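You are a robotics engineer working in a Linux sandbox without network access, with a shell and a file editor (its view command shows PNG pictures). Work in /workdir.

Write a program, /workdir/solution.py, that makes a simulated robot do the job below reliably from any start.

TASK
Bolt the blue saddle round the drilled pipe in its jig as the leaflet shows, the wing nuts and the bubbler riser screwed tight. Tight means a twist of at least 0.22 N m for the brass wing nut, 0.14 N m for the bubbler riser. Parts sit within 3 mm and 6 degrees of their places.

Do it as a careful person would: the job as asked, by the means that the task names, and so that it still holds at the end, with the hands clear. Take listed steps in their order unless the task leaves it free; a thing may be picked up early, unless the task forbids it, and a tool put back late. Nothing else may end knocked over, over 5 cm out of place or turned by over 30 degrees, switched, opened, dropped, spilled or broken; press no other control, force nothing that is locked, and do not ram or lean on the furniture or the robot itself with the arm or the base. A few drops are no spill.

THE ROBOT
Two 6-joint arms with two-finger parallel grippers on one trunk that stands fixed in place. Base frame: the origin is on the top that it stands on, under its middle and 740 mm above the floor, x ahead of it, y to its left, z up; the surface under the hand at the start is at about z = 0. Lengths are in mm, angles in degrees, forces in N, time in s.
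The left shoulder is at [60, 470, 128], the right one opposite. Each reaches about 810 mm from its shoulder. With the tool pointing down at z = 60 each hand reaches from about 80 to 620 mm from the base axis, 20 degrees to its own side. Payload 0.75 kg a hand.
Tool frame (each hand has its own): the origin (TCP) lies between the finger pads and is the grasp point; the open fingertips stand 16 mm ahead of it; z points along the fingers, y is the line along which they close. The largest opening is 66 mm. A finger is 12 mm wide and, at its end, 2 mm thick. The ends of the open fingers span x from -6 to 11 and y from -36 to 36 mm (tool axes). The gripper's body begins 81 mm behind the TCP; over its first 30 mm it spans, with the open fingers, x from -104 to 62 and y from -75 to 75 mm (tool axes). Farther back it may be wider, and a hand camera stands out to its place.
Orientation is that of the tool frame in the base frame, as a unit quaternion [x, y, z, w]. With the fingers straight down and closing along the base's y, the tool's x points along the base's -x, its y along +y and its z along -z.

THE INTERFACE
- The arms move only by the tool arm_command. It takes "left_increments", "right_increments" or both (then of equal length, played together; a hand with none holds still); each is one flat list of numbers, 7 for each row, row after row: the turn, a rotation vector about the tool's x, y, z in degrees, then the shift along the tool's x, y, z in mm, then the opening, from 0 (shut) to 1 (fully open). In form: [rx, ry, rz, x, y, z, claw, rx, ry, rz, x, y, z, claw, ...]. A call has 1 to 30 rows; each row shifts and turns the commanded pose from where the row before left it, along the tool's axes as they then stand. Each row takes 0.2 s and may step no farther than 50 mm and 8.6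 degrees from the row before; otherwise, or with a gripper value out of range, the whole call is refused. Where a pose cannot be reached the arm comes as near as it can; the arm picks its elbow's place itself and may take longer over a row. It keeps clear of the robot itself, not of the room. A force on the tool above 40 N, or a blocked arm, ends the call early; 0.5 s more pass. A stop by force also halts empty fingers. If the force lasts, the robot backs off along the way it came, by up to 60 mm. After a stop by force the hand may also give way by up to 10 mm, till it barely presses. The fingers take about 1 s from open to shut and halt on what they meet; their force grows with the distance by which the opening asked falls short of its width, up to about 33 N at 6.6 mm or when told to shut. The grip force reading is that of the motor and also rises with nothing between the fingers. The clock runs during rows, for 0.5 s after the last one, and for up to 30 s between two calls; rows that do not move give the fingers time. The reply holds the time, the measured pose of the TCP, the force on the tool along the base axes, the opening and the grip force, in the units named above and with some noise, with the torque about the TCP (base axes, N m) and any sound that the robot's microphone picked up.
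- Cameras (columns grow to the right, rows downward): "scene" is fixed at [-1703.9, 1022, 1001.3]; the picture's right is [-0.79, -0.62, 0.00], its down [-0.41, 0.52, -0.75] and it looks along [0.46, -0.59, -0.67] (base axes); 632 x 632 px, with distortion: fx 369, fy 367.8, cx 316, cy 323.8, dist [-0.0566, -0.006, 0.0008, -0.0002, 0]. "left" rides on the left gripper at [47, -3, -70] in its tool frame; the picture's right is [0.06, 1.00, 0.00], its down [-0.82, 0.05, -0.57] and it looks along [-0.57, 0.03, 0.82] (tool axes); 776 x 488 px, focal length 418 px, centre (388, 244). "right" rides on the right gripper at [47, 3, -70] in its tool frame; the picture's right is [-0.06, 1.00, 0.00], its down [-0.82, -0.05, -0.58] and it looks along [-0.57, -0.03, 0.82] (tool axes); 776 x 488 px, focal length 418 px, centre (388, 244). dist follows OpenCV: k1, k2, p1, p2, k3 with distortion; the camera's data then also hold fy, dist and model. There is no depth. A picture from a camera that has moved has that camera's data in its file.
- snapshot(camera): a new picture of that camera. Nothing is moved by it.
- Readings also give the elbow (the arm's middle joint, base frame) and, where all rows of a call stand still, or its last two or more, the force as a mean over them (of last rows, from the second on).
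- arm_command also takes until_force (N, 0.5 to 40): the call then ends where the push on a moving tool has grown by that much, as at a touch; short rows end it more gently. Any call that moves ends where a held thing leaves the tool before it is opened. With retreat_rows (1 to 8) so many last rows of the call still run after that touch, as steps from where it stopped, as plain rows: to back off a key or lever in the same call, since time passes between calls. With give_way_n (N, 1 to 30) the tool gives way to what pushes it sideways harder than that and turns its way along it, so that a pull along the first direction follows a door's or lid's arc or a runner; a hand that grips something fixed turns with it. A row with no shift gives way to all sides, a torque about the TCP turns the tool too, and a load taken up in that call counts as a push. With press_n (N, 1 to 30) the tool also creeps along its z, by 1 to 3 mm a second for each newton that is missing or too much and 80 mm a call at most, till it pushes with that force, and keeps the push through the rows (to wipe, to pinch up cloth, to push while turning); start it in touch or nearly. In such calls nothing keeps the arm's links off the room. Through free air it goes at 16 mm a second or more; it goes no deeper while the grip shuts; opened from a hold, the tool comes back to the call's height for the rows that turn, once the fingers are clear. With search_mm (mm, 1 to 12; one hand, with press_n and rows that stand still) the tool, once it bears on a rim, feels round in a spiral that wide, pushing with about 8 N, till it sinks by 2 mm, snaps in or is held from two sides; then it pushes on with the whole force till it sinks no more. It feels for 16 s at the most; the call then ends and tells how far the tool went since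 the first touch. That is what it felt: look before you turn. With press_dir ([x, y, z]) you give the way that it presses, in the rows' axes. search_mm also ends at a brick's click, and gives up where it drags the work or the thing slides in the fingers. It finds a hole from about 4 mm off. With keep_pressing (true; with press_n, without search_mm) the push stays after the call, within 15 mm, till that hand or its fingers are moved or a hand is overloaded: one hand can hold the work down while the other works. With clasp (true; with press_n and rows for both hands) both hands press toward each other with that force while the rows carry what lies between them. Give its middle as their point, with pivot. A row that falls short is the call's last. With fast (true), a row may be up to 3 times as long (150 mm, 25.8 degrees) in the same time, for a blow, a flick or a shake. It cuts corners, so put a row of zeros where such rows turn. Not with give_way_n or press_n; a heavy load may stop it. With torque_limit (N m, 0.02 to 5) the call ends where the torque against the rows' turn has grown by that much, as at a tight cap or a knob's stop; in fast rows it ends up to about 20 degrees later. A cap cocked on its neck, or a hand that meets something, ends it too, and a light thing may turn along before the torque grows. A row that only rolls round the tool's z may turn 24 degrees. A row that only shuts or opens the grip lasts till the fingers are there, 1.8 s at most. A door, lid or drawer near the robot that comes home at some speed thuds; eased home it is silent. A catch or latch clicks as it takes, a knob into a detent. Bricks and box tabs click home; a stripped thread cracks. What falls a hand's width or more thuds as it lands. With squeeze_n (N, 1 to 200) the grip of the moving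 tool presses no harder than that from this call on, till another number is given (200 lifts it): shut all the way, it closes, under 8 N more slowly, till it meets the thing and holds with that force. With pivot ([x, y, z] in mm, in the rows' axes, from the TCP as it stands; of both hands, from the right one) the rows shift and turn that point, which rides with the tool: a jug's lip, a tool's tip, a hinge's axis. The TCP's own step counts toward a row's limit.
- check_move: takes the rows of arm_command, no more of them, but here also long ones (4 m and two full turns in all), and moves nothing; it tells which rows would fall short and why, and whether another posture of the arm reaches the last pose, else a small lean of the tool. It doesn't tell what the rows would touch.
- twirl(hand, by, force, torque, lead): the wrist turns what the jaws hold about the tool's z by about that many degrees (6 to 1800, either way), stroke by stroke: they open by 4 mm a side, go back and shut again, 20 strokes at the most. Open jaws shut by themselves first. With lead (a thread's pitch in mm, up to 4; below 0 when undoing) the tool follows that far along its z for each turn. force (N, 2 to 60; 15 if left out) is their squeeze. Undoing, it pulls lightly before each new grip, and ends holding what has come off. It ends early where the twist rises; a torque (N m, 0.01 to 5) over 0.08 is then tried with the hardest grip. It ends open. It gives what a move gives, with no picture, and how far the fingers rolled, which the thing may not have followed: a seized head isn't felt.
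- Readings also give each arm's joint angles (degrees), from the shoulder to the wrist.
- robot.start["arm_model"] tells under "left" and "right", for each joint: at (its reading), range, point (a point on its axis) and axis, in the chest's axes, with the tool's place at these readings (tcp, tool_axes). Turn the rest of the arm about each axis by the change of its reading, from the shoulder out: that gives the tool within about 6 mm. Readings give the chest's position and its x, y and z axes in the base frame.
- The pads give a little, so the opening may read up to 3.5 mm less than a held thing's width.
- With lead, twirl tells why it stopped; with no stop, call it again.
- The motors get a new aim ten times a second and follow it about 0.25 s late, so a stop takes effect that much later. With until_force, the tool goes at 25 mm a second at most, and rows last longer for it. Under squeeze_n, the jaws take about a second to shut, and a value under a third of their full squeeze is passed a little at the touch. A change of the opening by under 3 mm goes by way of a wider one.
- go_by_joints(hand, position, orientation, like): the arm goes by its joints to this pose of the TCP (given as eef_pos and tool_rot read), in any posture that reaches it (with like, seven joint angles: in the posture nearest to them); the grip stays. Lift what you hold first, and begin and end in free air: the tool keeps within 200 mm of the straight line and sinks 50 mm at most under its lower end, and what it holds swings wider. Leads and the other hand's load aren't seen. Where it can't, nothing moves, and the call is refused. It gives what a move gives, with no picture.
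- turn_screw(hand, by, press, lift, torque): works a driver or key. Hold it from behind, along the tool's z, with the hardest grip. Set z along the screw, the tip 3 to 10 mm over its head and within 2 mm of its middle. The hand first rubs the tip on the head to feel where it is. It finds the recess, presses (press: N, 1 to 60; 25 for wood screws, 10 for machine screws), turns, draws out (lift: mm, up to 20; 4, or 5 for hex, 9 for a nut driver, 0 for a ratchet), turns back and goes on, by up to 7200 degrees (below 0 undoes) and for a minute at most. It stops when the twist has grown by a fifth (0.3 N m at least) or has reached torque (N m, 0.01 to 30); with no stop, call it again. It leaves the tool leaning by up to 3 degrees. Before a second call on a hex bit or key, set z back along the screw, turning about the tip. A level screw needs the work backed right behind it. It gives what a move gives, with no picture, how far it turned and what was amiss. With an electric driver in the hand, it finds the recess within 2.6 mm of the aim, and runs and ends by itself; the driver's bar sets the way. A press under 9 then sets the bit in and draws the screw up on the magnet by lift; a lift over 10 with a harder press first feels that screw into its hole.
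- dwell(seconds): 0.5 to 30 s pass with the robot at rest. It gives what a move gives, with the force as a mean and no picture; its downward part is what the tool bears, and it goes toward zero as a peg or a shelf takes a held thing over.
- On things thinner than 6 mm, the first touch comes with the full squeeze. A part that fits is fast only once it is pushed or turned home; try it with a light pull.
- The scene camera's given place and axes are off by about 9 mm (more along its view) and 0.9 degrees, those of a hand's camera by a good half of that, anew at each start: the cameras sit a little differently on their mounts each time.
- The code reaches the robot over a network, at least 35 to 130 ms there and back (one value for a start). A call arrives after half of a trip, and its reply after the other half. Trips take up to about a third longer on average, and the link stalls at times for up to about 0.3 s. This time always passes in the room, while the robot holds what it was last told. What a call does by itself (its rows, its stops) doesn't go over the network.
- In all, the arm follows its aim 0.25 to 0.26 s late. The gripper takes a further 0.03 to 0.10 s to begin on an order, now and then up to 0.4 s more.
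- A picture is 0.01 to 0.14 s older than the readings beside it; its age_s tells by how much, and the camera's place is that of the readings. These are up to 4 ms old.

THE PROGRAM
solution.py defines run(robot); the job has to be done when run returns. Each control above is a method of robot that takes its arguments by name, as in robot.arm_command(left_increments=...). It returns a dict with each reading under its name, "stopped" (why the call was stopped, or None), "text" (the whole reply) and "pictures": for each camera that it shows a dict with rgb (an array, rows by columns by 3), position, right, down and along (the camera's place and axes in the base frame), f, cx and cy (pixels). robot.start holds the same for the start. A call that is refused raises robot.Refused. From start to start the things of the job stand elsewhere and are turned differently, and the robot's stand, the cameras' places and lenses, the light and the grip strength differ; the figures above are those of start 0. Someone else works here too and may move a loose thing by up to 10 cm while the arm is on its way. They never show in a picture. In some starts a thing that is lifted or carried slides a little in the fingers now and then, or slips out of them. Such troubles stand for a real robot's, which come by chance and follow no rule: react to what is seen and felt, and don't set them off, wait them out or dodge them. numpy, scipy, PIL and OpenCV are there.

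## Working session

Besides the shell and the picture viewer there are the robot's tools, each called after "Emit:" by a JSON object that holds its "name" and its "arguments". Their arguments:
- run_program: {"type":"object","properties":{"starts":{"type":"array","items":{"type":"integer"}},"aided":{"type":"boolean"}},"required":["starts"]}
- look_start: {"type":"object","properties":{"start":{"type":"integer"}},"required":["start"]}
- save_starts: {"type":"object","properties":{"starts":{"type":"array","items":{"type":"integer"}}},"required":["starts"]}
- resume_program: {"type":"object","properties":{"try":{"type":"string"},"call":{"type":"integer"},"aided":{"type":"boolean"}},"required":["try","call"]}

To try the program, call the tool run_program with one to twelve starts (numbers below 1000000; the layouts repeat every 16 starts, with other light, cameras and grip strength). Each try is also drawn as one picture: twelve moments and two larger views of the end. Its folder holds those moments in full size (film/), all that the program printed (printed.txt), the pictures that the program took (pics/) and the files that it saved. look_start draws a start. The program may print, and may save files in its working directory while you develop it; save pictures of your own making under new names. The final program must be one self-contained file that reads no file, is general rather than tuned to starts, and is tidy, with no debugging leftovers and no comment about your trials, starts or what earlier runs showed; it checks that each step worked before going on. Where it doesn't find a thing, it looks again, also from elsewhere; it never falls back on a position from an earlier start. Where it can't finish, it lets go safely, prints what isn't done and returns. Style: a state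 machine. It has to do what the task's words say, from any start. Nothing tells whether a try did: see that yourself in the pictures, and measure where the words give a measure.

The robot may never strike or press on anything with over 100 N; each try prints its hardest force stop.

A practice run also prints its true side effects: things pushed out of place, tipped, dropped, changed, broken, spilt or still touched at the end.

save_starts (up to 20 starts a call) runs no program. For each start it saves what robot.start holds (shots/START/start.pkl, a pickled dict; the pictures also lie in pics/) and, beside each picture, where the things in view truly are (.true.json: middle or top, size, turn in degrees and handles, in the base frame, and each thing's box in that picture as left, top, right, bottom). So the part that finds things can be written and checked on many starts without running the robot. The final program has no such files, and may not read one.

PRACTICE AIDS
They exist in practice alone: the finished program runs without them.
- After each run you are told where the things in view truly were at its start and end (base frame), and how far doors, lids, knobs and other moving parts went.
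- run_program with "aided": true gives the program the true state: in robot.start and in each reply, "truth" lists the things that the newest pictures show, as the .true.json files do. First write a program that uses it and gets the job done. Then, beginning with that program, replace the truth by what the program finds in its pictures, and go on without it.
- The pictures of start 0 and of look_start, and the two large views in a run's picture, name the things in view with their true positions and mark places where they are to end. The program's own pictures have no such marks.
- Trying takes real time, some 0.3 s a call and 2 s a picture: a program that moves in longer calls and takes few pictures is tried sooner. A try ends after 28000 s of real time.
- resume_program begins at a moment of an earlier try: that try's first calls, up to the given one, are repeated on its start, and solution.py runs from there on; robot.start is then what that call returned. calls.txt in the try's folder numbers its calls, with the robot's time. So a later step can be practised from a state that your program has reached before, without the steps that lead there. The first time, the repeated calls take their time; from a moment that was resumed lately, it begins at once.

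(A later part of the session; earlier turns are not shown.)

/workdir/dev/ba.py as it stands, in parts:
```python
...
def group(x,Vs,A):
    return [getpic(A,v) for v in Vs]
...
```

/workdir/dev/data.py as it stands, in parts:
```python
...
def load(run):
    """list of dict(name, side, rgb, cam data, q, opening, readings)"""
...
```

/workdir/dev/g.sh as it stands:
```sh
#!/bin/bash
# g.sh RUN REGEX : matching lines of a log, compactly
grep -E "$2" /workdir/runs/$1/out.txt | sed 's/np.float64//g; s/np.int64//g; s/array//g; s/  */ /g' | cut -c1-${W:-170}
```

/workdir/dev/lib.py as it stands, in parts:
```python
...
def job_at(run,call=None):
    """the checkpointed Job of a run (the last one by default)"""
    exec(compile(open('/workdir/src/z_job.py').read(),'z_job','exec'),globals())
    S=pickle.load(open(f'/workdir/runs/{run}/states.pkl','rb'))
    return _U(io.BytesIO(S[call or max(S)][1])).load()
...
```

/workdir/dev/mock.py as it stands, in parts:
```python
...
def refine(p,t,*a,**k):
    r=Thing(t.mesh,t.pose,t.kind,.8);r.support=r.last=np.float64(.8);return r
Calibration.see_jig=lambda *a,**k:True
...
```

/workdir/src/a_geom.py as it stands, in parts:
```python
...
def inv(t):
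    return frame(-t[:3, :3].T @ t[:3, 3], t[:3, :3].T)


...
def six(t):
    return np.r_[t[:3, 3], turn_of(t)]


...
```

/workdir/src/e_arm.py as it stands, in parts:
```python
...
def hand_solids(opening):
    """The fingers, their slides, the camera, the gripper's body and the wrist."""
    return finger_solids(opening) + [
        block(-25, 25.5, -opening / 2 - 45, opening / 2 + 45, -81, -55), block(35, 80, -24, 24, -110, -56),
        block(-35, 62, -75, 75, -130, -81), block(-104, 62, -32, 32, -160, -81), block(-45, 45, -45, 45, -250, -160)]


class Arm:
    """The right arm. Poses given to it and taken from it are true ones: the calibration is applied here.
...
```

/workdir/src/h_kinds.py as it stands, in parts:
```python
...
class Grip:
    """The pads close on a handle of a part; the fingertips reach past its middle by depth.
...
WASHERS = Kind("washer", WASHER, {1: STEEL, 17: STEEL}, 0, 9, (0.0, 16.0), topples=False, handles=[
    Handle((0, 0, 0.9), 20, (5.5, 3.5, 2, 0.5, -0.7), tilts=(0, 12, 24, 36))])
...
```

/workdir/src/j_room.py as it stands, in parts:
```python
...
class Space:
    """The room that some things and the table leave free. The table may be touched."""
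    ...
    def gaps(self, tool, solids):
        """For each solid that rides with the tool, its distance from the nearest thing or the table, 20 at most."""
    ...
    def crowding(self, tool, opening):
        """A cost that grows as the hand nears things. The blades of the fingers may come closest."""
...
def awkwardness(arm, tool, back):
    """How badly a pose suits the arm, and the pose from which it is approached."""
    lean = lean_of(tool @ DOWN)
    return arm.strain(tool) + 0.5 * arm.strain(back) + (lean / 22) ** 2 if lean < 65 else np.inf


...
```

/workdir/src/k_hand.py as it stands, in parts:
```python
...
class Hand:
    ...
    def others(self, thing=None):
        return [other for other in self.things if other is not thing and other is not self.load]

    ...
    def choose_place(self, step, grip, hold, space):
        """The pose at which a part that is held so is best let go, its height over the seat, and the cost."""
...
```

```bash
cd /workdir; awk '/== choose pipe/{f=1} /choose washer/{f=0} f' runs/028_start34/out.txt | sed 's/np.float64//g; s/np.int64//g; s/array//g; s/  */ /g' | cut -c1-135 | grep -v -E '^ (pick|settled|at|ink)' | head -150
```

```text
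== choose pipe @ call 141 shot 41
>> fetch pipe 211.0
 grip pipe 2.8 (([0., 0., 0.]), ([ 2.5, 0. , 11.5]), ((0), (0), (0), (0)))
 shut 32.4 32.9 [-0.73 -0.26 -0.03 0.03 0.01 -0.13]
 load 0.87 32.4 [ 0.17 -0.07 0.41 1.8 -0.28 0.03]
>> fit pipe 225.6
 load 0.87 32.6 [0.06 0.04 0.41 1.62 0.12 0.06]
 load 0.87 32.6 [ 0.03 -0.02 -0.04 0.06 0. 0. ]
 gate 20 (0, 0) 0 jig 0.7563890620583053 [ 0.09 0.29 22.32 -0.12 0.14 0.06]
 load 0.88 32.6 [ 0.01 -0.01 -0.03 0.02 -0.06 -0. ]
>> check pipe 253.9
 seated pipe 0.92 0.92 [ 0.26 0.48 0.39 -0.46 -0.94 0.07] [ 0.27 0.48 47.99 -1.1 -0.36 89.93] []
 seated bolt 0.7 0.7 [ 0.69 0.05 0.12 -0.18 1.12 0.77] [39.98 -0.21 34.98 0.07 0.74 3.3 ] []
 seated bolt 0.81 0.81 [0.87 0.52 0.02 0.33 0.49 2.39] [-39.44 0.14 34.99 0.54 0.3 3.24] []
>> choose pipe 253.9
== choose grommet @ call 176 shot 48
>> fetch grommet 253.9
 grip grommet 6.5 (([ 0. , 0. , 17.5]), ([ 2.5, 0. , 11.5]), ((225), (36), (0), (0)))
 shut 12.7 33.0 [ 0.69 1.06 1.48 0.09 -0.31 -0.01]
 load 0.56 12.7 [ 0.98 0.06 -0.08 -0.04 -0.04 -0.42]
>> fit grommet 267.6
 slid? 0.43 0.48 [ 0.42 0.09 -1.37 -0.16 -0.33 -0.18]
 load 0.43 12.7 [ 0.55 -0.09 0.2 0.04 2.25 0.35]
 seated pipe 0.94 0.94 [ 0.05 1.59 0.22 0.26 -0.95 -0.03] [ 0.34 2.07 48.22 -1.65 -1.3 89.89] []
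 slid? 0.46 0.44 [-1.92 -0.1 1.67 0.07 -3.19 0.63]
 load 0.46 12.7 [-0.08 0.07 0.15 -0.02 -0.35 -0.2 ]
 gate 8.5 (0, 0) [ 0. -0.] jig 0.8266824319970418 [ 0.21 -0.13 10. -0.05 0.04 0.09]
 slid? 0.5 0.48 [-2.13 -0.16 1.68 0.03 -3.51 0.93]
 load 0.5 12.7 [-0.11 0.08 -0.08 -0.05 -0.44 -0.28]
 gate 8.5 (0, 0) [ 0. -0.] jig 0.8431137966736616 [ 0.14 0.63 11. -0.05 0.18 0.02]
 load 0.51 12.7 [ 0.01 0.07 0.02 -0.1 0.06 -0.19]
 gate 8.5 (0.8, 0) [ 0. -0.] jig 0.8517078584752678 [ 0.99 0.2 10.22 0.14 -0.17 -0.27]
 slid? 0.47 0.49 [-1.31 -0.08 0.91 0.09 -2.27 0.44]
 load 0.47 12.7 [-0.03 0.07 -0.09 -0.04 -0.17 -0.28]
 gate 8.5 (-0.8, 0) [ 0. -0.] jig 0.8354407550010571 [-1.9 -0.6 10.46 -0.14 0.31 0.05]
 load 0.51 12.7 [-0.12 0.14 -0.05 -0.04 -0.45 -0.63]
 gate 2.5 (0, 0) [ 0. -0.] jig 0.8433120936357947 [ 0.56 0.11 4.36 0.02 -0.08 -0.07]
 slid? 0.48 0.53 [-1.08 0.02 1.01 0.02 -1.46 -0.03]
 load 0.48 12.7 [ 0.04 0.07 0.01 -0.04 0.14 -0.21]
>> check grommet 334.4
 seated grommet 0.36 0.36 [-1.1 -0.64 -0.93 -0.01 3.03 0.02] [ -1.32 1.51 54.87 -4.75 0.06 -179.82] []
 seated grommet 0.77 0.77 [ 1.3 -0.61 -0.5 0.12 -11.62 0.02] [ 1.08 1.5 55.3 18.21 -0.12 -178.95] []
 seated bolt 0.6 0.6 [ 0.18 0.52 0. 0.04 0.04 -0.17] [40.16 0.31 34.98 0.11 0.78 3.12] []
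 seated bolt 0.73 0.75 [-0.05 0.35 0.02 -0.11 0.31 -1.42] [-39.49 0.5 35.01 0.45 0.61 1.82] []
>> choose grommet 344.0
== choose saddle outlet @ call 250 shot 61
>> true_pipe saddle outlet 344.0
 roll -0.7109325253536056 2.0662540346639275 0.95 []
 along 0.20714566263364986
TROUBLE the pipe does not lie true
>> recover saddle outlet 360.1
>> choose saddle outlet 362.5
== choose saddle outlet @ call 263 shot 62
>> review saddle outlet 362.5
>> check grommet 362.5
 seated grommet 0.0 0.0 [ 0. 0. 0. 0. -0. -0.] [ 1.08 1.5 55.3 18.21 -0.12 -178.95] []
 seated grommet 0.36 0.36 [ -3.69 -5.27 -1.67 -15.69 10.43 -3.29] [ -2.69 -3.7 53.63 -1.3 24.55 176.73] []
TROUBLE the grommet sits badly
>> recover grommet 370.7
>> choose grommet 374.9
== choose grommet @ call 272 shot 65
>> review grommet 374.9
>> check pipe 374.9
 seated pipe 0.86 0.86 [-0.81 -2.32 0.62 -0.34 10.55 0.05] [-0.85 -2.1 48.22 8.15 8.42 89.67] []
 seated bolt 0.66 0.66 [-0.34 -0.3 -0.01 0.19 -0.61 -0.1 ] [39.82 0.01 34.97 0.28 0.16 3.03] []
 seated bolt 0.72 0.72 [-0.52 -0.36 0.04 0.28 -0.61 1.41] [-40.02 0.14 35.04 0.71 -0.01 3.23] []
>> choose pipe 374.9
== choose grommet @ call 273 shot 66
>> fetch grommet 374.9
 grip grommet 0.3 (([ 0. , 0. , 17.5]), ([ 2.5, 0. , 11.5]), ((258.83431157487166), (-6.0), (0.0), (0.0)))
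 shut 12.4 33.0 [ 1.22 -0.46 1.96 -0.31 0.11 0.05]
 slid? 0.49 0.61 [ -2.3 -0.24 -2.63 0.7 -16.39 1.85]
 load 0.61 12.4 [ -2.3 -0.24 -2.63 0.7 -16.39 1.85]
>> fit grommet 389.9
 load 0.59 12.4 [-0.05 -0.01 0.05 -0.03 -0.07 0.31]
 seated pipe 0.93 0.93 [ 0.18 2. -0.1 -1.47 -0.66 -0.2 ] [-0.64 -0.1 48.12 6.5 9.07 89.36] []
 load 0.56 12.4 [ 0.09 0.05 -0.23 -0.04 0.16 -0.28]
 gate 8.5 (0, 0) [ 0. -0.] jig 0.7805044592918864 [ 0.49 0.18 10.8 0.1 -0.15 -0.45]
 load 0.59 12.4 [ 0.04 0.12 -0.15 -0.37 -0.05 -1.27]
 gate 8.5 (0, 0) [ 0. -0.] jig 0.7618483615839542 [ 0.3 0.12 9.97 0.08 0.16 -0.26]
 load 0.6 12.4 [ 0.02 0.11 -0.05 -0.1 -0.01 -0.06]
 gate 8.5 (0.8, 0) [ 0. -0.] jig 0.7924279094369819 [ 0.69 0.11 10.01 -0.07 -0.19 0.19]
 load 0.57 12.4 [ 0.02 0.05 -0.01 -0.02 -0.03 -0.21]
 gate 8.5 (-0.8, 0) [ 0. -0.] jig 0.7661858389468091 [-0.46 0.52 10.5 -0.32 0.23 0.32]
 load 0.59 12.4 [-0.01 -0.02 -0.07 0.11 -0.08 0.13]
 gate 8.5 (0, 0.8) [ 0. -0.] jig 0.7444505912929991 [ 0.38 1.24 10.78 -0.19 0.14 0.19]
 load 0.58 12.4 [ 0.05 0.01 -0. -0.01 0.08 -0.15]
 gate 8.5 (0, -0.8) [ 0. -0.] jig 0.7623858964816159 [-0.05 -0.79 10.47 0.01 0.01 -0.42]
 load 0.58 12.4 [ 0.01 0. -0. -0.07 0.01 -0.45]
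 gate 8.5 (1.4, 0) [ 0. -0.] jig 0.7574683813698508 [ 1.41 0.45 9.95 0.13 -0.16 -0.57]
 load 0.58 12.4 [-0.11 -0. 0.01 -0. -0.28 0.15]
 gate 8.5 (-1.4, 0) [ 0. -0.] jig 0.7388308071045178 [-0.83 0. 11.01 0.2 0.14 0.22]
TROUBLE the grommet does not go in
>> recover grommet 491.4
>> set_down grommet 493.8
 rest [ 396.18 -523.18 0.19 -1.71 -1.45 100.94] 1.9636833570275678
 load 0.63 12.4 [ 0.09 -0.05 0.11 0.06 0.19 -0.32]
 ! 380 stopped in row 2 (right hand): the held thing left the tool; the commanded pose is now the measured one ["right joints allow a t
TROUBLE the arm was stopped
>> recover grommet 504.4
>> choose grommet 507.8
== choose grommet @ call 383 shot 79
>> review grommet 507.8
>> check pipe 507.8
 seated pipe 0.0 0.0 [-0. 0. -0. 0. -0. -0.] [-0.64 -0.1 48.12 6.5 9.07 89.36] []
 hole 0.74 [-2. 0. 0. -4. -0. 0.]
 seated pipe 0.92 0.92 [ -0.31 -1.66 -0.51 1.62 -13.18 0.45] [-0.97 -1.76 47.61 -2.75 -2.41 89.97] []
 seated bolt 0.0 0.0 [-0. 0. 0. -0. -0. -0.] [39.82 0.01 34.97 0.28 0.16 3.03] []
 seated bolt 0.0 0.0 [ 0. 0. 0. -0. -0. -0.] [-40.02 0.14 35.04 0.71 -0.01 3.23] []
>> choose pipe 516.9
== choose grommet @ call 390 shot 82
>> fetch grommet 516.9
 grip grommet 0.0 (([ 0. , 0. , 17.5]), ([ 2.5, 0. , 11.5]), ((270), (0), (0), (0)))
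 shut 12.5 32.7 [0.89 0.35 0.03 0.28 0.41 0.16]
 load 0.6 12.5 [-1. 0.37 0.11 -1.15 0.06 1.09]
>> fit grommet 532.6
 load 0.64 12.5 [-0.26 -0.06 0.18 0.12 -0.38 -0.08]
 seated pipe 0.86 0.86 [-0.22 0.02 0.43 -0.04 0.14 0.08] [-1.19 -1.74 48.04 -2.67 -2.27 90.05] []
 load 0.6 12.5 [ 0.05 0.05 0.13 -0.17 0.27 -0.43]
 gate 8.5 (0, 0) [0. 0.] jig 0.8578398310904346 [ 0.03 -0.17 9.88 0.09 0.04 0.18]
 load 0.63 12.5 [-0.06 -0.01 -0.12 -0.03 -0.29 -0.19]
 gate 2.5 (0, 0) [0. 0.] jig 0.8551392261224098 [0.27 0.35 5.22 0.11 0.03 0.19]
 load 0.61 12.5 [-0.16 0.04 -0.03 -0.08 -0.42 -0.09]
>> check grommet 560.2
 seated grommet 0.72 0.72 [ 0.79 0.08 -0.29 0.44 -4.43 0.02] [ -1.31 -1.6 55.51 -5.05 -2.59 135.17] []
 seated bolt 0.7 0.7 [-0.26 -0.05 -0.02 -0.06 -0.24 1.18] [39.56 -0.03 34.95 0.21 -0.08 4.21] []
 seated bolt 0.65 0.65 [-0.13 -0.04 0.03 -0.2 0. -2.51] [-40.15 0.1 35.07 0.51 -0.01 0.73] []
>> choose grommet 560.2
== choose saddle outlet @ call 423 shot 90
>> true_pipe saddle outlet 560.2
 roll -1.436209458283173 -1.7401134426525857 0.95 []
 along -0.5164177871254338
TROUBLE the pipe does not lie true
>> recover saddle outlet 576.4
>> choose saddle outlet 578.8
== choose saddle outlet @ call 436 shot 91
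>> review saddle outlet 578.8
>> check grommet 578.8
 seated grommet 0.0 0.0 [-0. 0. 0. -0. 0. 0.] [ -1.31 -1.6 55.51 -5.05 -2.59 135.17] []
 seated grommet 0.74 0.74 [-0.83 1.58 0.67 0.48 7.24 0.3 ] [ -2.11 -0. 56.18 3.78 0.2 135.47] []
TROUBLE the grommet sits badly
>> recover grommet 587.5
>> choose grommet 592.0
== choose grommet @ call 445 shot 94
>> review grommet 592.0
>> check pipe 592.0
 seated pipe 0.93 0.93 [-0.92 -0.73 1.02 0.28 -4.42 -0.16] [-0.93 -1.23 48.62 -3.31 -3.63 89.86] []
 seated bolt 0.66 0.66 [ 0.04 -0.12 -0. -0.18 0.02 0.27] [39.6 -0.15 34.95 0.03 -0.04 4.48] []
 seated bolt 0.72 0.73 [-0.04 -0.07 0.01 -0.09 0.03 -0.5 ] [-40.19 0.04 35.08 0.41 0.02 0.23] []
>> choose pipe 592.0
```

```bash
cd /workdir; cat dev/t72.py; cat dev/t87.py; python3 - <<'E'
import pickle,numpy as np
F=pickle.load(open('/workdir/runs/028_start34/fits.pkl','rb'))
for n,pp,m,pose in F:
    if n in('pipe','grommet') and 46<=pp[-1][0]<=100 : print(n,[p[0] for p in pp],round(m,2),end=' | ')
E
```

```text
from lib import *
import lib,sys
run=sys.argv[1];ids=eval(sys.argv[2]);mm=float(sys.argv[3]) if len(sys.argv)>3 else 35
J=job_at(run);F=pickle.load(open(f'/workdir/runs/{run}/fits.pkl','rb'));P={p.index:p for p in shots(run,J,ids)}
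K={k.name:k for k in globals().values() if isinstance(k,Kind)}
ims=[]
for i in ids:
    fs=[(n,t,m) for n,vs,m,_ in F for j,t,_ in vs if j==i and (len(sys.argv)<5 or sys.argv[4] in n)]
    if not fs: ims.append(cv2.resize(P[i].rgb[...,::-1],(400,400)));continue
    n,t,m=max(fs,key=lambda f:f[2]);T=Thing(K[n].mesh,P[i].camera@t,K[n])
    ims.append(crop(P[i],T.middle,mm,[T],400,label=f'{n} {m:.2f}',spacing=2))
sheet(ims,3,1)
from lib import *
run=sys.argv[1];V,L=load('/workdir/runs/'+run)
ims=[]
for i in eval(sys.argv[2]):
    im=cv2.imread(V[i]['file']);cv2.putText(im,str(i),(5,20),0,.7,(0,255,255),2);ims.append(im)
while len(ims)%2: ims.append(ims[0]*0)
cv2.imwrite('/workdir/v/a.png',np.vstack([np.hstack(ims[k:k+2]) for k in range(0,len(ims),2)]))
pipe [46] 0.88 | pipe [47] 0.92 | grommet [48] 0.74 | grommet [48, 49] 0.8 | grommet [50] 0.56 | grommet [51] 0.43 | grommet [51] 0.37 | grommet [51] 0.48 | pipe [51] 0.94 | grommet [52] 0.46 | grommet [52] 0.43 | grommet [52] 0.44 | grommet [53] 0.5 | grommet [53] 0.46 | grommet [53] 0.48 | grommet [54] 0.51 | grommet [55] 0.47 | grommet [55] 0.49 | grommet [55] 0.45 | grommet [56] 0.51 | grommet [57] 0.48 | grommet [57] 0.47 | grommet [57] 0.53 | grommet [58] 0.36 | grommet [58, 59, 60] 0.34 | grommet [58, 59, 60] 0.36 | grommet [58, 59, 60] 0.77 | grommet [58, 59, 60] 0.77 | pipe [61] 0.95 | grommet [62] 0.0 | grommet [62, 63, 64] 0.36 | grommet [62, 63, 64] 0.33 | grommet [62, 63, 64] 0.26 | grommet [62, 63, 64] 0.2 | pipe [65] 0.86 | grommet [66] 0.44 | grommet [66, 67] 0.39 | grommet [68] 0.49 | grommet [68] 0.61 | grommet [68] 0.6 | grommet [69] 0.59 | pipe [69] 0.93 | grommet [70] 0.56 | grommet [71] 0.59 | grommet [72] 0.6 | grommet [73] 0.57 | grommet [74] 0.59 | grommet [75] 0.58 | grommet [76] 0.58 | grommet [77]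 0.58 | grommet [78] 0.63 | pipe [79] 0.0 | pipe [79, 80, 81] 0.9 | pipe [79, 80, 81] 0.9 | pipe [79, 80, 81] 0.92 | pipe [79, 80, 81] 0.24 | grommet [82] 0.79 | grommet [82, 83] 0.65 | grommet [84] 0.6 | grommet [85] 0.64 | pipe [85] 0.86 | grommet [86] 0.6 | grommet [87] 0.63 | grommet [88] 0.61 | grommet [89] 0.72 | pipe [90] 0.95 | grommet [91] 0.0 | grommet [91, 92, 93] 0.74 | grommet [91, 92, 93] 0.74 | grommet [91, 92, 93] 0.74 | grommet [91, 92, 93] 0.74 | pipe [94] 0.93 | grommet [95] 0.73 | grommet [95, 96] 0.75 | grommet [97] 0.62 | grommet [98] 0.62 | pipe [98] 0.88 | grommet [99] 0.6 | grommet [100] 0.62 | 
```

```bash
cd /workdir/dev; python3 t72.py 028_start34 '[47,50,51,52,57,58,59,60,61,62,63,65]' 30
```

```text
(no output)
```

View /workdir/v/a.png

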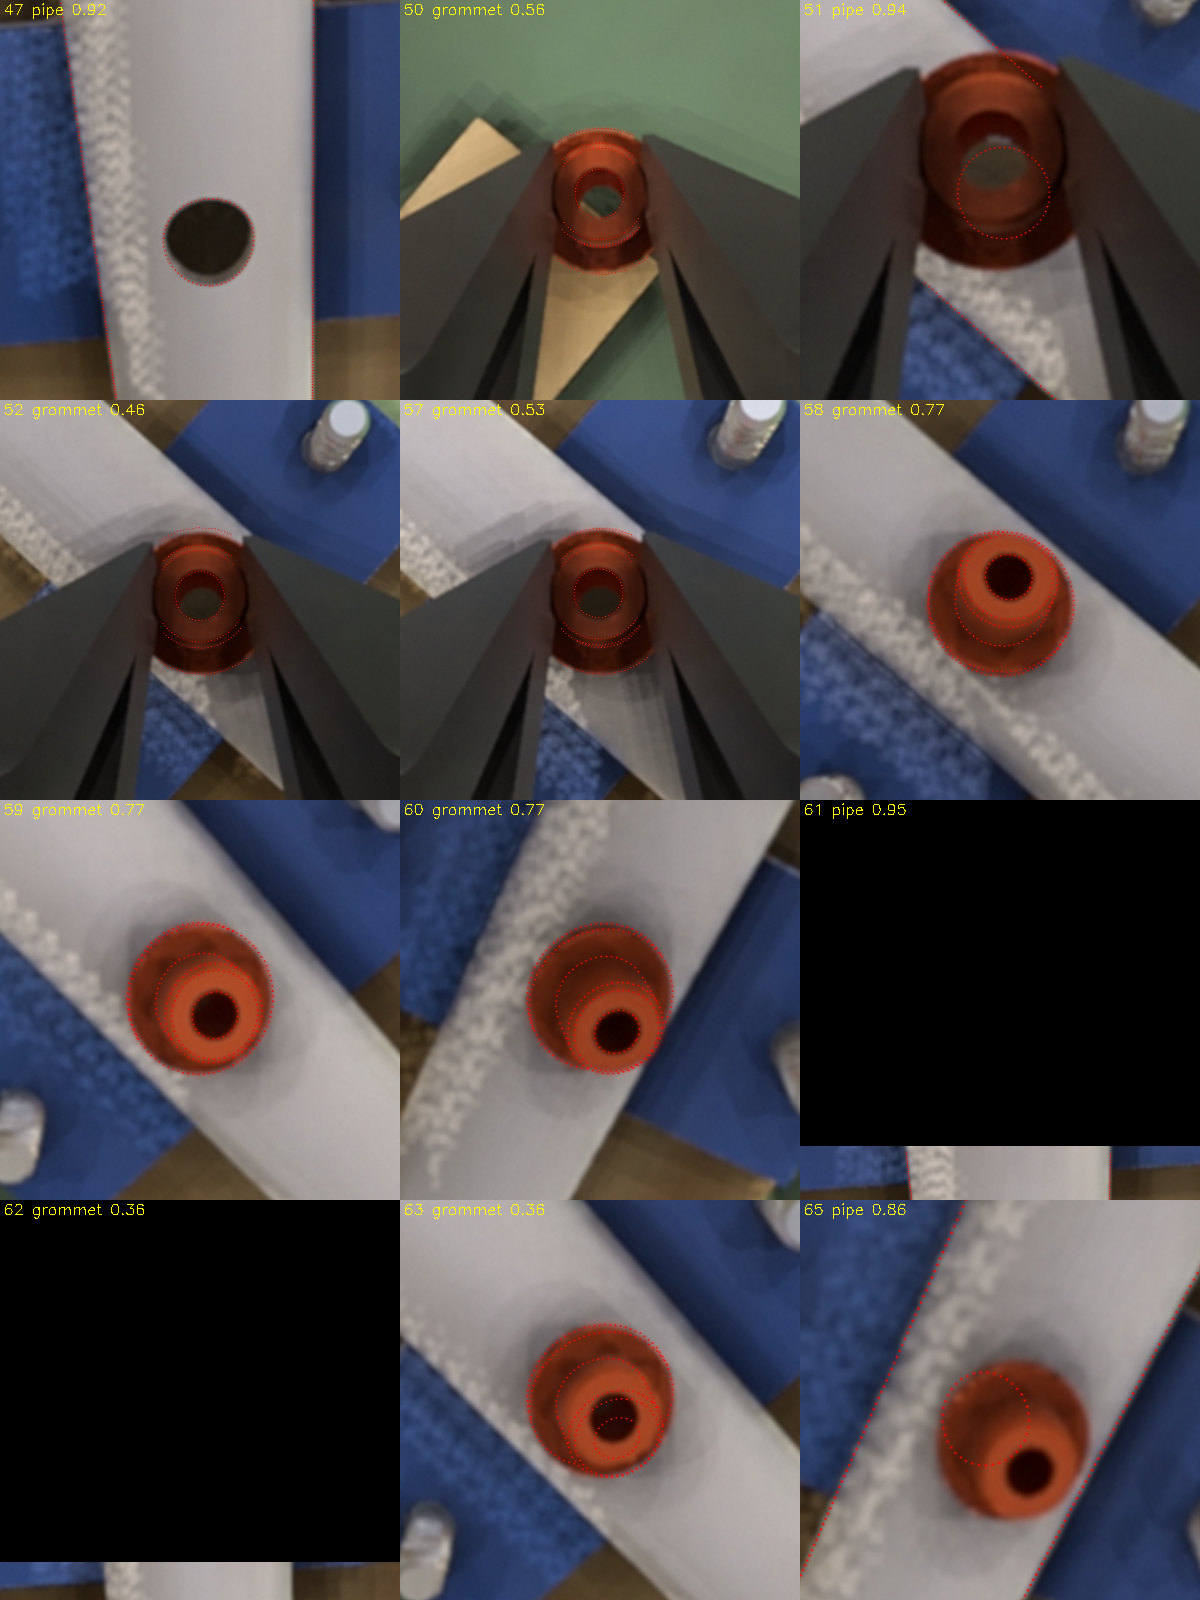

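```bash
cd /workdir/dev; python3 - <<'E'
import pickle,numpy as np
for r in ('46','34'):
  F=pickle.load(open(f'/workdir/runs/028_start{r}/fits.pkl','rb'))
  print([([p[0] for p in pp],round(float(m),2)) for n,pp,m,pose in F if n in('wing nut',) and len(pp)==1][-8:])
E
```

```text
[([95], 0.76), ([96], 0.76), ([97], 0.76), ([98], 0.71), ([99], 0.73), ([100], 0.67), ([101], 0.64), ([102], 0.73)]
[([156], 0.78), ([158], 0.75), ([159], 0.71), ([160], 0.65), ([161], 0.68), ([162], 0.64), ([163], 0.63), ([164], 0.38)]
```

```bash
cd /workdir/dev; python3 t72.py 028_start46 '[98,100,102,99,101,103]' 45
```

```text
(no output)
```

View /workdir/v/a.png

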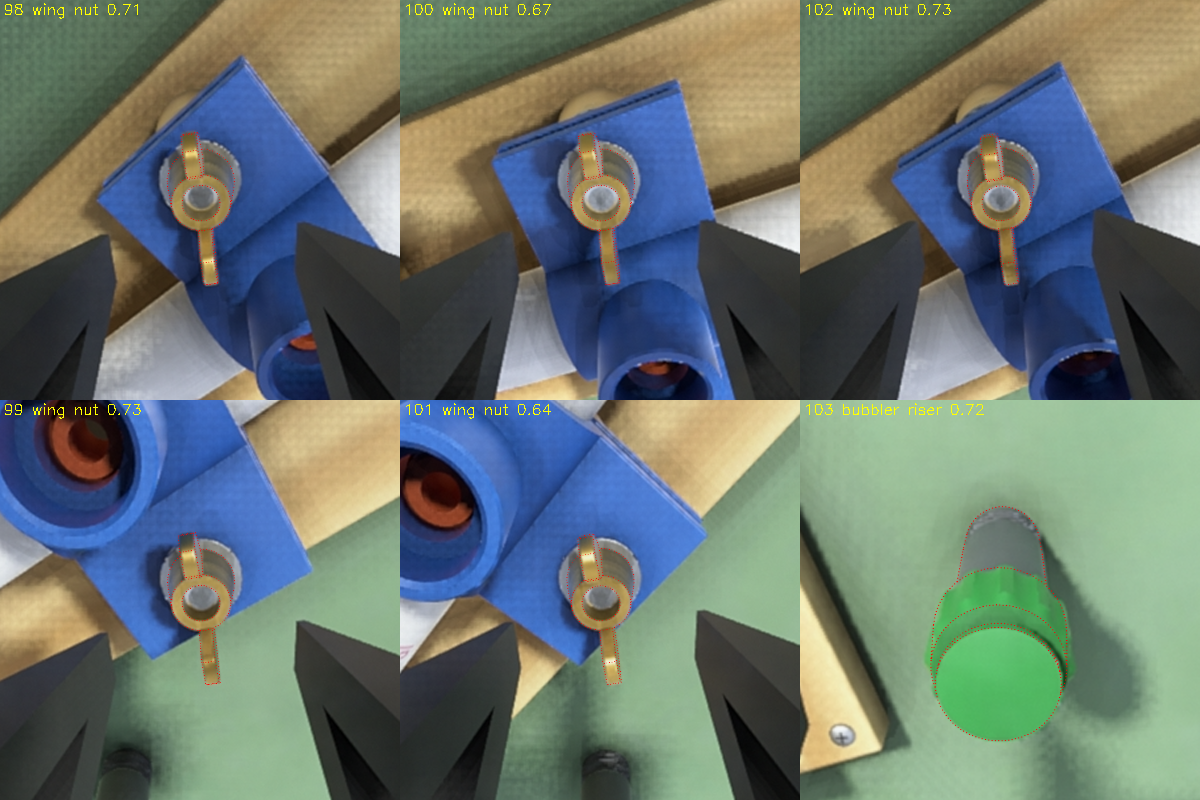

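```bash
cd /workdir; awk '/wound 344/{f=1} /choose bubbler/{f=0} f' runs/028_start46/out.txt | sed 's/np.float64//g; s/np.int64//g; s/array//g; s/  */ /g' | cut -c1-130 | grep -v -E '^(>>|==| !)'
```

```text
 wound 344 True 0.6
 seated wing nut 0.73 0.77 [-0.36 0.42 0.69 0.07 0.7 7.13] [-39.7 0.19 58.02 -0.09 0.7 -21.59] []
 drive False 1.8 -53.4 [0.05, -0.03, -0.05] [0.0, 0.1, 0.6] [-0.02 0.73 1.32] 16.0 []
 twist -49.4 -49.1 [0.03, 0.09, 0.37] 17.1 3.1
 twist -45.4 -45.6 [0.08, 0.0, 0.41] 17.1 4.3
 twist -41.4 -41.7 [0.12, 0.02, 0.46] 17.5 4.5
 twist -37.4 -38.2 [-0.05, -0.05, 0.49] 17.6 3.5
 wound 24 True 1.7
 seated wing nut 0.67 0.74 [-0.1 0.04 0.9 -0.14 0.57 6.72] [ 40.53 -0.11 57.73 -0.22 0.55 -10.21] []
 drive False 1.5 -75.5 [0.0, -0.02, -0.01] [-1.0, 0.8, 1.0] [ 0.25 0.62 -2.29] 15.0 []
 twist -71.5 -71.2 [-0.05, 0.04, 0.07] 16.0 0.0
 twist -67.5 -67.2 [0.04, -0.02, 0.08] 16.0 0.0
 twist -63.5 -63.2 [0.05, -0.04, 0.04] 15.9 0.0
 twist -59.5 -59.3 [0.05, -0.08, 0.06] 15.6 0.1
 twist -55.5 -55.1 [0.04, -0.03, 0.05] 15.6 0.1
 twist -51.5 -51.4 [0.01, -0.02, 0.09] 15.7 0.0
 twist -47.5 -47.4 [0.01, -0.07, 0.1] 15.6 0.1
 twist -43.5 -43.4 [0.08, -0.07, 0.06] 15.6 0.1
 twist -39.5 -39.8 [0.07, -0.1, 0.17] 15.6 0.1
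 twist -35.5 -35.7 [0.14, -0.09, 0.17] 15.6 0.0
 twist -31.5 -32.0 [0.1, -0.07, 0.17] 15.7 0.0
 twist -27.5 -27.9 [0.16, -0.16, 0.18] 15.7 0.1
 twist -23.5 -24.0 [0.17, -0.19, 0.21] 16.1 1.2
 twist -19.5 -19.8 [0.11, -0.06, 0.19] 16.1 1.1
 twist -15.5 -15.8 [0.11, -0.1, 0.17] 16.1 1.1
 twist -11.5 -11.8 [0.14, -0.16, 0.18] 16.1 0.6
 twist -7.5 -8.1 [0.08, -0.05, 0.14] 15.7 0.4
 twist -3.5 -4.1 [0.14, -0.21, 0.2] 15.6 0.4
 twist 0.5 0.1 [0.05, -0.13, 0.19] 15.7 0.1
 twist 4.5 4.0 [0.2, -0.29, 0.17] 15.7 0.1
 twist 8.5 8.5 [0.1, -0.11, 0.15] 15.6 0.1
 twist 12.5 12.0 [0.15, -0.16, 0.13] 15.5 0.1
 twist 16.5 16.3 [0.05, -0.02, 0.04] 15.5 0.0
 twist 20.5 20.0 [0.05, -0.03, 0.08] 15.4 0.0
 twist 24.5 23.9 [0.03, 0.0, 0.08] 15.0 0.1
 twist 28.5 28.0 [0.06, -0.04, 0.06] 14.9 0.2
 twist 32.5 31.6 [0.03, 0.0, 0.14] 15.1 0.0
 twist 36.5 36.0 [-0.03, -0.01, 0.14] 15.0 0.1
 twist 40.5 40.0 [0.02, 0.05, 0.09] 15.1 0.0
 twist 44.5 44.0 [-0.02, 0.03, 0.01] 16.1 0.1
 twist 48.5 47.7 [-0.04, -0.02, 0.09] 16.1 0.0
 twist 52.5 51.9 [0.06, 0.02, 0.03] 16.1 0.1
 twist 56.5 56.2 [0.02, -0.01, 0.09] 16.1 0.1
 twist 60.5 59.8 [-0.04, 0.01, 0.09] 16.1 0.1
 twist 64.5 64.2 [-0.06, 0.04, 0.04] 16.1 0.1
 twist 68.5 67.7 [0.0, -0.02, 0.06] 16.1 0.0
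 twist 72.5 71.9 [-0.03, 0.06, 0.03] 16.1 0.2
 twist 76.5 76.1 [0.01, 0.03, 0.01] 16.1 0.1
 twist 80.5 79.8 [-0.08, 0.0, 0.08] 16.1 0.1
 twist 84.5 83.8 [0.0, 0.01, 0.03] 16.1 0.0
 twist 88.5 88.1 [0.04, -0.02, 0.02] 16.1 0.0
 twist 92.5 92.0 [-0.02, -0.07, 0.06] 16.1 0.0
 twist 96.5 95.8 [0.01, 0.0, 0.09] 16.1 0.3
 twist 100.5 100.0 [0.08, 0.0, 0.02] 16.1 0.1
 twist 104.5 103.7 [0.0, -0.06, 0.05] 16.1 0.0
 twist 108.5 107.9 [0.0, 0.05, 0.1] 16.6 2.3
 twist 112.5 111.3 [-0.06, -0.03, 0.37] 17.7 4.6
 twist 116.5 115.0 [-0.23, -0.01, 0.55] 17.8 5.9
 wound 198 True 0.8
 seated wing nut 0.64 0.68 [-1.1 0.49 0.6 -0.44 -0.56 6.68] [-40.44 0.28 58.53 -0.9 0.26 141.08] []
 drive False 2.3 -33.2 [0.01, -0.07, -0.03] [0.3, -1.5, 0.0] [-0.68 -0.14 -0.65] 15.3 []
 twist -29.2 -29.1 [-0.02, -0.02, 0.03] 15.3 0.1
 twist -25.2 -25.4 [-0.06, 0.02, 0.07] 15.4 0.5
 twist -21.2 -21.7 [0.05, 0.02, 0.04] 15.4 0.1
 twist -17.2 -17.8 [0.09, 0.05, 0.18] 16.4 2.7
 twist -13.2 -14.6 [-0.06, -0.04, 0.42] 17.3 5.9
 twist -9.2 -10.8 [0.08, 0.0, 0.71] 17.8 6.1
 wound 33 True 2.2
 seated wing nut 0.73 0.77 [-0.9 0.25 3.02 -0.52 -0.33 5.75] [ 39.74 0.12 60.06 -0.43 -0.44 -22.2 ] []
 drive False 3.9 -58.3 [-0.01, -0.03, -0.01] [1.3, 1.4, -0.3] [2.89 0.04 0.99] 14.8 []
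 twist -54.3 -56.2 [-0.04, 0.03, 0.09] 15.9 0.0
 twist -50.3 -51.7 [0.06, -0.05, 0.05] 15.9 0.0
 twist -46.3 -47.9 [0.01, 0.03, 0.07] 15.9 0.6
 twist -42.3 -44.1 [-0.04, -0.02, 0.09] 16.1 0.4
 twist -38.3 -40.3 [0.01, 0.0, 0.17] 17.0 3.0
 twist -34.3 -36.6 [0.02, 0.03, 0.36] 18.1 9.5
 twist -30.3 -33.4 [0.07, 0.12, 0.65] 19.0 13.4
 wound 37 True 3.7
```

```bash
cd /workdir/dev; for r in 36 32 69; do W=150 ./g.sh 028_start$r 'grip washer|choose washer @'; done; cat > t93.py <<'E'
from lib import *
import lib
for run,call,dh in (('028_start36',388,[0.92,-0.1,0.17,0,-0.63,0]),('028_start32',300,[1.84,-.21,0,0,-2.4,0])):
    J=job_at(run,call);H=J.hand;A=H.arm;Arm.allows=lambda *a:True
    step=next(s for s in J.steps if not s.part)
    thing=[t for t in H.things if t.kind is WASHERS and t.seat is None][0]
    sp=Space(H.others(thing))
    print(run,six(thing.pose),six(step.seat))
    for d in (5.5,3.5,2,.5):
      for tilt in (0,12,24,36):
        g=Grip(WASHERS.handles[0],d,255,tilt)
        goal,rel,c=H.choose_place(step,g,g.hold,sp)
        t=thing.pose@g.tool
        print(d,tilt,'reach %.1f room %.1f'%(awkwardness(A,t,t@pose(z=-50)),sp.crowding(t,g.opening)),'rel',rel,'leave %.1f'%c, '' if goal is None else sp.gaps(pose(z=.5)@goal@inv(g.hold),hand_solids(26)).round(1))
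E
python3 t93.py
```

```text
== choose washer @ call 359 shot 78
 grip washer 5.8 (([0. , 0. , 0.9]), ([ 2.5, 0. , 12.5]), ((270), (24), (0), (0)))
== choose washer @ call 388 shot 85
 grip washer 8.6 (([0. , 0. , 0.9]), ([ 2.5, 0. , 10.5]), ((255), (24), (0), (0)))
== choose washer @ call 275 shot 65
 grip washer 6.7 (([0. , 0. , 0.9]), ([ 2.5, 0. , 12.5]), ((255), (24), (0), (0)))
== choose washer @ call 300 shot 72
 grip washer 10.7 (([0. , 0. , 0.9]), ([ 2.5, 0. , 10.5]), ((255), (24), (0), (0)))
== choose washer @ call 460 shot 114
 grip washer 6.6 (([0. , 0. , 0.9]), ([ 2.5, 0. , 12.5]), ((270), (24), (0), (0)))
== choose washer @ call 465 shot 115
 grip washer 7.6 (([0. , 0. , 0.9]), ([ 2.5, 0. , 12.5]), ((240), (24), (0), (0)))
028_start36 [354.19 113.17  15.13   0.01   0.01   0.  ] [-40.    0.   54.4   0.    0.    0. ]
5.5 0 reach inf room 0.1 rel 5 leave 3.4 [ 0.5  0.5 19.8 19.8 20.  20.  20.  20.  20. ]
5.5 12 reach inf room 0.5 rel 6 leave 3.4 [ 1.2  1.2 20.  20.  20.  20.  20.  20.  20. ]
5.5 24 reach 3.4 room 0.5 rel 6 leave 4.7 [ 0.7  0.8 20.  20.  20.  20.  20.  20.  20. ]
5.5 36 reach 3.7 room 1.1 rel 6 leave 6.3 [ 0.9  0.8 20.  18.2 20.  20.  20.  20.  20. ]
3.5 0 reach inf room 0.0 rel 4 leave 1.6 [ 1.5  1.5 20.  20.  20.  20.  20.  20.  20. ]
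3.5 12 reach inf room 0.0 rel 4 leave 2.8 [ 0.9  0.9 20.  20.  20.  20.  20.  20.  20. ]
3.5 24 reach 3.4 room 0.0 rel 4 leave 4.1 [ 0.8  0.6 20.  20.  20.  20.  20.  20.  20. ]
3.5 36 reach 3.7 room 0.1 rel 4 leave 5.5 [ 0.9  0.9 20.  17.3 20.  20.  20.  20.  20. ]
2 0 reach inf room 0.0 rel 4 leave 0.3 [ 3.  3. 20. 20. 20. 20. 20. 20. 20.]
2 12 reach inf room 0.0 rel 4 leave 1.3 [ 2.2  2.1 20.  20.  20.  20.  20.  20.  20. ]
2 24 reach 3.4 room 0.0 rel 4 leave 2.5 [ 1.9  1.9 20.  20.  20.  20.  20.  20.  20. ]
2 36 reach 3.7 room 0.0 rel 4 leave 4.4 [ 1.6  1.3 19.  20.  20.  20.  20.  20.  20. ]
0.5 0 reach inf room 0.0 rel 4 leave 0.0 [ 4.5  4.4 20.  20.  20.  20.  20.  20.  20. ]
0.5 12 reach inf room 0.0 rel 4 leave 0.4 [ 3.7  3.4 20.  20.  20.  20.  20.  20.  20. ]
0.5 24 reach 3.3 room 0.0 rel 4 leave 1.5 [ 3.   2.8 20.  20.  20.  20.  20.  20.  20. ]
0.5 36 reach 3.7 room 0.0 rel 4 leave 3.3 [ 2.5  2.5 20.  20.  20.  20.  20.  20.  20. ]
028_start32 [369.31 124.04  15.08   0.08  -0.04  -0.42] [-40.    0.   54.4   0.    0.    0. ]
5.5 0 reach inf room 0.1 rel 6 leave 3.5 [ 0.7  0.8 20.  20.  20.  20.  20.  20.  20. ]
5.5 12 reach inf room 0.4 rel 6 leave 4.5 [ 0.5  0.5 20.  20.  20.  20.  20.  20.  20. ]
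5.5 24 reach 5.6 room 0.4 rel 7 leave 4.8 [ 1.1  0.9 20.  20.  20.  20.  20.  20.  20. ]
5.5 36 reach 3.7 room 0.9 rel 6 leave 6.7 [ 0.5  0.4 20.  20.  20.  20.  20.  20.  20. ]
3.5 0 reach inf room 0.0 rel 4 leave 2.7 [ 0.7  0.8 20.  20.  20.  20.  20.  20.  20. ]
3.5 12 reach inf room 0.0 rel 4 leave 3.9 [ 0.5  0.3 20.  20.  20.  20.  20.  20.  20. ]
3.5 24 reach 5.5 room 0.0 rel 5 leave 3.9 [ 1.1  1.1 20.  20.  20.  20.  20.  20.  20. ]
3.5 36 reach 3.7 room 0.1 rel 5 leave 6.1 [ 0.6  0.5 20.  20.  20.  20.  20.  20.  20. ]
2 0 reach inf room 0.0 rel 4 leave 0.9 [ 2.2  2.2 20.  20.  20.  20.  20.  20.  20. ]
2 12 reach inf room 0.0 rel 4 leave 2.0 [ 1.7  1.6 20.  20.  20.  20.  20.  20.  20. ]
2 24 reach 5.4 room 0.0 rel 4 leave 3.4 [ 1.2  1.1 20.  20.  20.  20.  20.  20.  20. ]
2 36 reach 3.7 room 0.0 rel 4 leave 4.9 [ 1.1  1.  20.  20.  20.  20.  20.  20.  20. ]
0.5 0 reach inf room 0.0 rel 4 leave 0.1 [ 3.6  3.6 20.  20.  20.  20.  20.  20.  20. ]
0.5 12 reach inf room 0.0 rel 4 leave 0.7 [ 3.2  3.3 14.8 14.8 20.  20.  20.  20.  20. ]
0.5 24 reach 5.4 room 0.0 rel 4 leave 2.1 [ 2.3  2.2 20.  20.  20.  20.  20.  20.  20. ]
0.5 36 reach 3.7 room 0.0 rel 4 leave 3.9 [ 2.2  2.1 20.  18.2 20.  20.  20.  20.  20. ]
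```

```bash
cd /workdir/dev; cat > t94.py <<'E'
from lib import *
import re
for run in sorted(glob.glob('/workdir/runs/0[12]*')):
    try: L=pickle.load(open(run+'/log.pkl','rb'));txt=open(run+'/out.txt').read()
    except Exception as e: continue
    for m in re.finditer(r'! (\d+) (stopped in row (\d+) [^\n]*held thing left)[^\n]*\n([^\n]*)',txt):
        n=int(m.group(1));name,kw,d=L[n]
        rows=len(kw.get('right_increments',[]))//7
        prev=[x for x in L[:n] if 'right_eef_pos' in x[2]][-1][2]
        print(run[14:],n,'t',d['time_s'],'row',m.group(3),'of',rows,np.round(prev['right_eef_pos']),np.round(d['right_eef_pos']),m.group(4)[:60])
E
python3 t94.py; awk '/== choose washer/{f=1} f' ../runs/028_start69/out.txt | sed 's/np.float64//g; s/np.int64//g; s/array//g; s/  */ /g' | cut -c1-150 | head -40
```

```text
016_start4 123 t 187.3 row 9 of 18 [ 159. -113.   59.] [ 206. -126.  130.] TROUBLE the lower saddle half is not in the hand
019_start3 121 t 795.9 row 3 of 4 [ 266. -191.   85.] [ 267. -189.   92.] see 0.76 [0.07 0.15 0.08 0.18 0.57 2.9 ] [-39.72  -0.03  56.
020_start1 1133 t 1412.5 row 15 of 16 [ 314. -369.   52.] [ 344. -207.  142.] TROUBLE the wing nut is not in the hand
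020_start3 311 t 425.4 row 15 of 30 [ 344. -193.   91.] [ 346. -192.   91.]     drive False 5.1 -64.0 [0.03, -0.03, -0.04] [-1.2, -1.2, 
021_start3 47 t 457.1 row 8 of 16 [ 330. -436.   50.] [ 339. -375.  139.] TROUBLE the wing nut is not in the hand
022_start8 611 t 960.0 row 3 of 3 [ 258. -186.   93.] [ 257. -184.   93.]     over -48.1 -48.1 [-0.03, -0.11, 0.06] 16.3 [([263.0, -19
024_start37 587 t 881.4 row 4 of 4 [ 319. -496.   27.] [ 322. -495.   45.] TROUBLE the grommet is not in the hand
028_start34 380 t 504.4 row 2 of 4 [ 401. -532.   26.] [ 400. -533.   26.] TROUBLE the arm was stopped
028_start36 139 t 202.9 row 10 of 10 [ 146. -132.   46.] [ 288. -180.  118.] TROUBLE the lower saddle half is not in the hand
028_start57 159 t 233.0 row 13 of 15 [ 437. -465.   58.] [ 356. -246.  130.] TROUBLE the pipe is not in the hand
028_start57 517 t 813.0 row 2 of 3 [ 342. -188.   87.] [ 341. -188.   88.] TROUBLE the arm was stopped
028_start69 377 t 508.6 row 9 of 14 [ 108. -262.   74.] [ 179. -213.  154.] TROUBLE the saddle outlet is not in the hand
== choose washer @ call 460 shot 114
>> fetch washer 608.2
 grip washer 6.6 (([0. , 0. , 0.9]), ([ 2.5, 0. , 12.5]), ((270), (24), (0), (0)))
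 pick 16 True 0.16 0.24 [-0.37 -2.82 0.12 0.02 0.03 1.71]
TROUBLE the washer is not where it was
>> recover washer 615.0
>> choose washer 617.6
== choose washer @ call 465 shot 115
>> fetch washer 617.6
>> find washer 617.6
 hint washer [339.5 100.64 14.61 0.03 -0.04 0.35] 0 0.87 0.71
 found washer [(([339.43, 100.82, 14.55, 0.22, -0.13, -3.45]), 0, (0.9))]
>> fetch washer 639.5
 grip washer 7.6 (([0. , 0. , 0.9]), ([ 2.5, 0. , 12.5]), ((240), (24), (0), (0)))
 pick 16 True 0.91 0.98 [-0.11 -0.14 0.12 -0.01 0.15 0.15]
 pick 2 True 0.89 0.97 [-0.03 -0.15 0.79 -0.22 0.3 0.57]
 settled [-1.01 -2.86 -4.08 -0.56 0.21 -0.11]
 shut 18.1 32.9 [-0.62 -1.25 -3.88 -0.34 -0.11 0.28]
 load 0.67 18.1 [ 1.95 0.08 0.24 0.13 -1.39 -0.16]
>> fit washer 659.4
TROUBLE the washer can't be fitted as it is held
>> recover washer 659.4
>> set_down washer 662.4
TROUBLE the washer can't be set down as it is held
>> recover washer 662.4
>> set_down washer 664.9
TROUBLE the washer can't be set down as it is held
>> recover washer 664.9
>> set_down washer 668.1
TROUBLE the washer can't be set down as it is held
>> recover washer 668.1
>> set_down washer 671.4
TROUBLE the washer can't be set down as it is held
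>> recover washer 671.4
>> set_down washer 672.4
TROUBLE the washer can't be set down as it is held
>> give_up washer 672.4
Not done: washer, washer, wing nut, wing nut, bubbler riser - the washer can't be set down as it is held
The part in the hand could not be set down with care: the washer can't be set down as it is held
```

```bash
cd /workdir/dev; cat t71.py; grep -n "def gap" -A6 ../src/a_geom.py; python3 - <<'E'
import pickle
L=pickle.load(open('/workdir/runs/028_start69/log.pkl','rb'))
print([(i,x[2].get('time_s')) for i,x in enumerate(L) if 644<(x[2].get('time_s') or 0)<660])
E
```

```text
from lib import *
import lib,sys
run=sys.argv[1];a,b=int(sys.argv[2]),int(sys.argv[3])
V,L=load('/workdir/runs/'+run)
for i in range(a,b):
    n,kw,r=L[i]
    if n=='snapshot': print(i,'snap');continue
    k={x:y for x,y in kw.items() if x not in('right_increments','like','hand','orientation')}
    rows=np.reshape(kw.get('right_increments',[]),(-1,7))
    print(i,n,len(rows),{x:(np.round(y,1) if x=="position" else y) for x,y in k.items()},r['time_s'],r['right_eef_pos'],r['right_joint angles'],r['right_wrist_force'],r['right_opening'],[l[:200] for l in r['text'].split('\n') if not l.startswith(('left_','right_','chest','time'))] if len(sys.argv)>4 else '')
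    if len(sys.argv)>5: print(rows)
54:def gap(a, b):
55-    """The step with which nudged() takes b to a."""
56-    return np.r_[a[:3, 3] - b[:3, 3], turn_of(a[:3, :3] @ b[:3, :3].T)]
57-
58-
59-def yaw_of(t):
60-    return np.degrees(np.arctan2(t[1, 0] - t[0, 1], t[0, 0] + t[1, 1]))
[(484, 644.4), (485, 645.1), (487, 646.4), (489, 648.0), (490, 649.0), (491, 649.9), (492, 650.9), (493, 651.8), (494, 652.8), (495, 653.8), (496, 654.8), (497, 655.7), (498, 656.9), (499, 658.2), (500, 659.4)]
```

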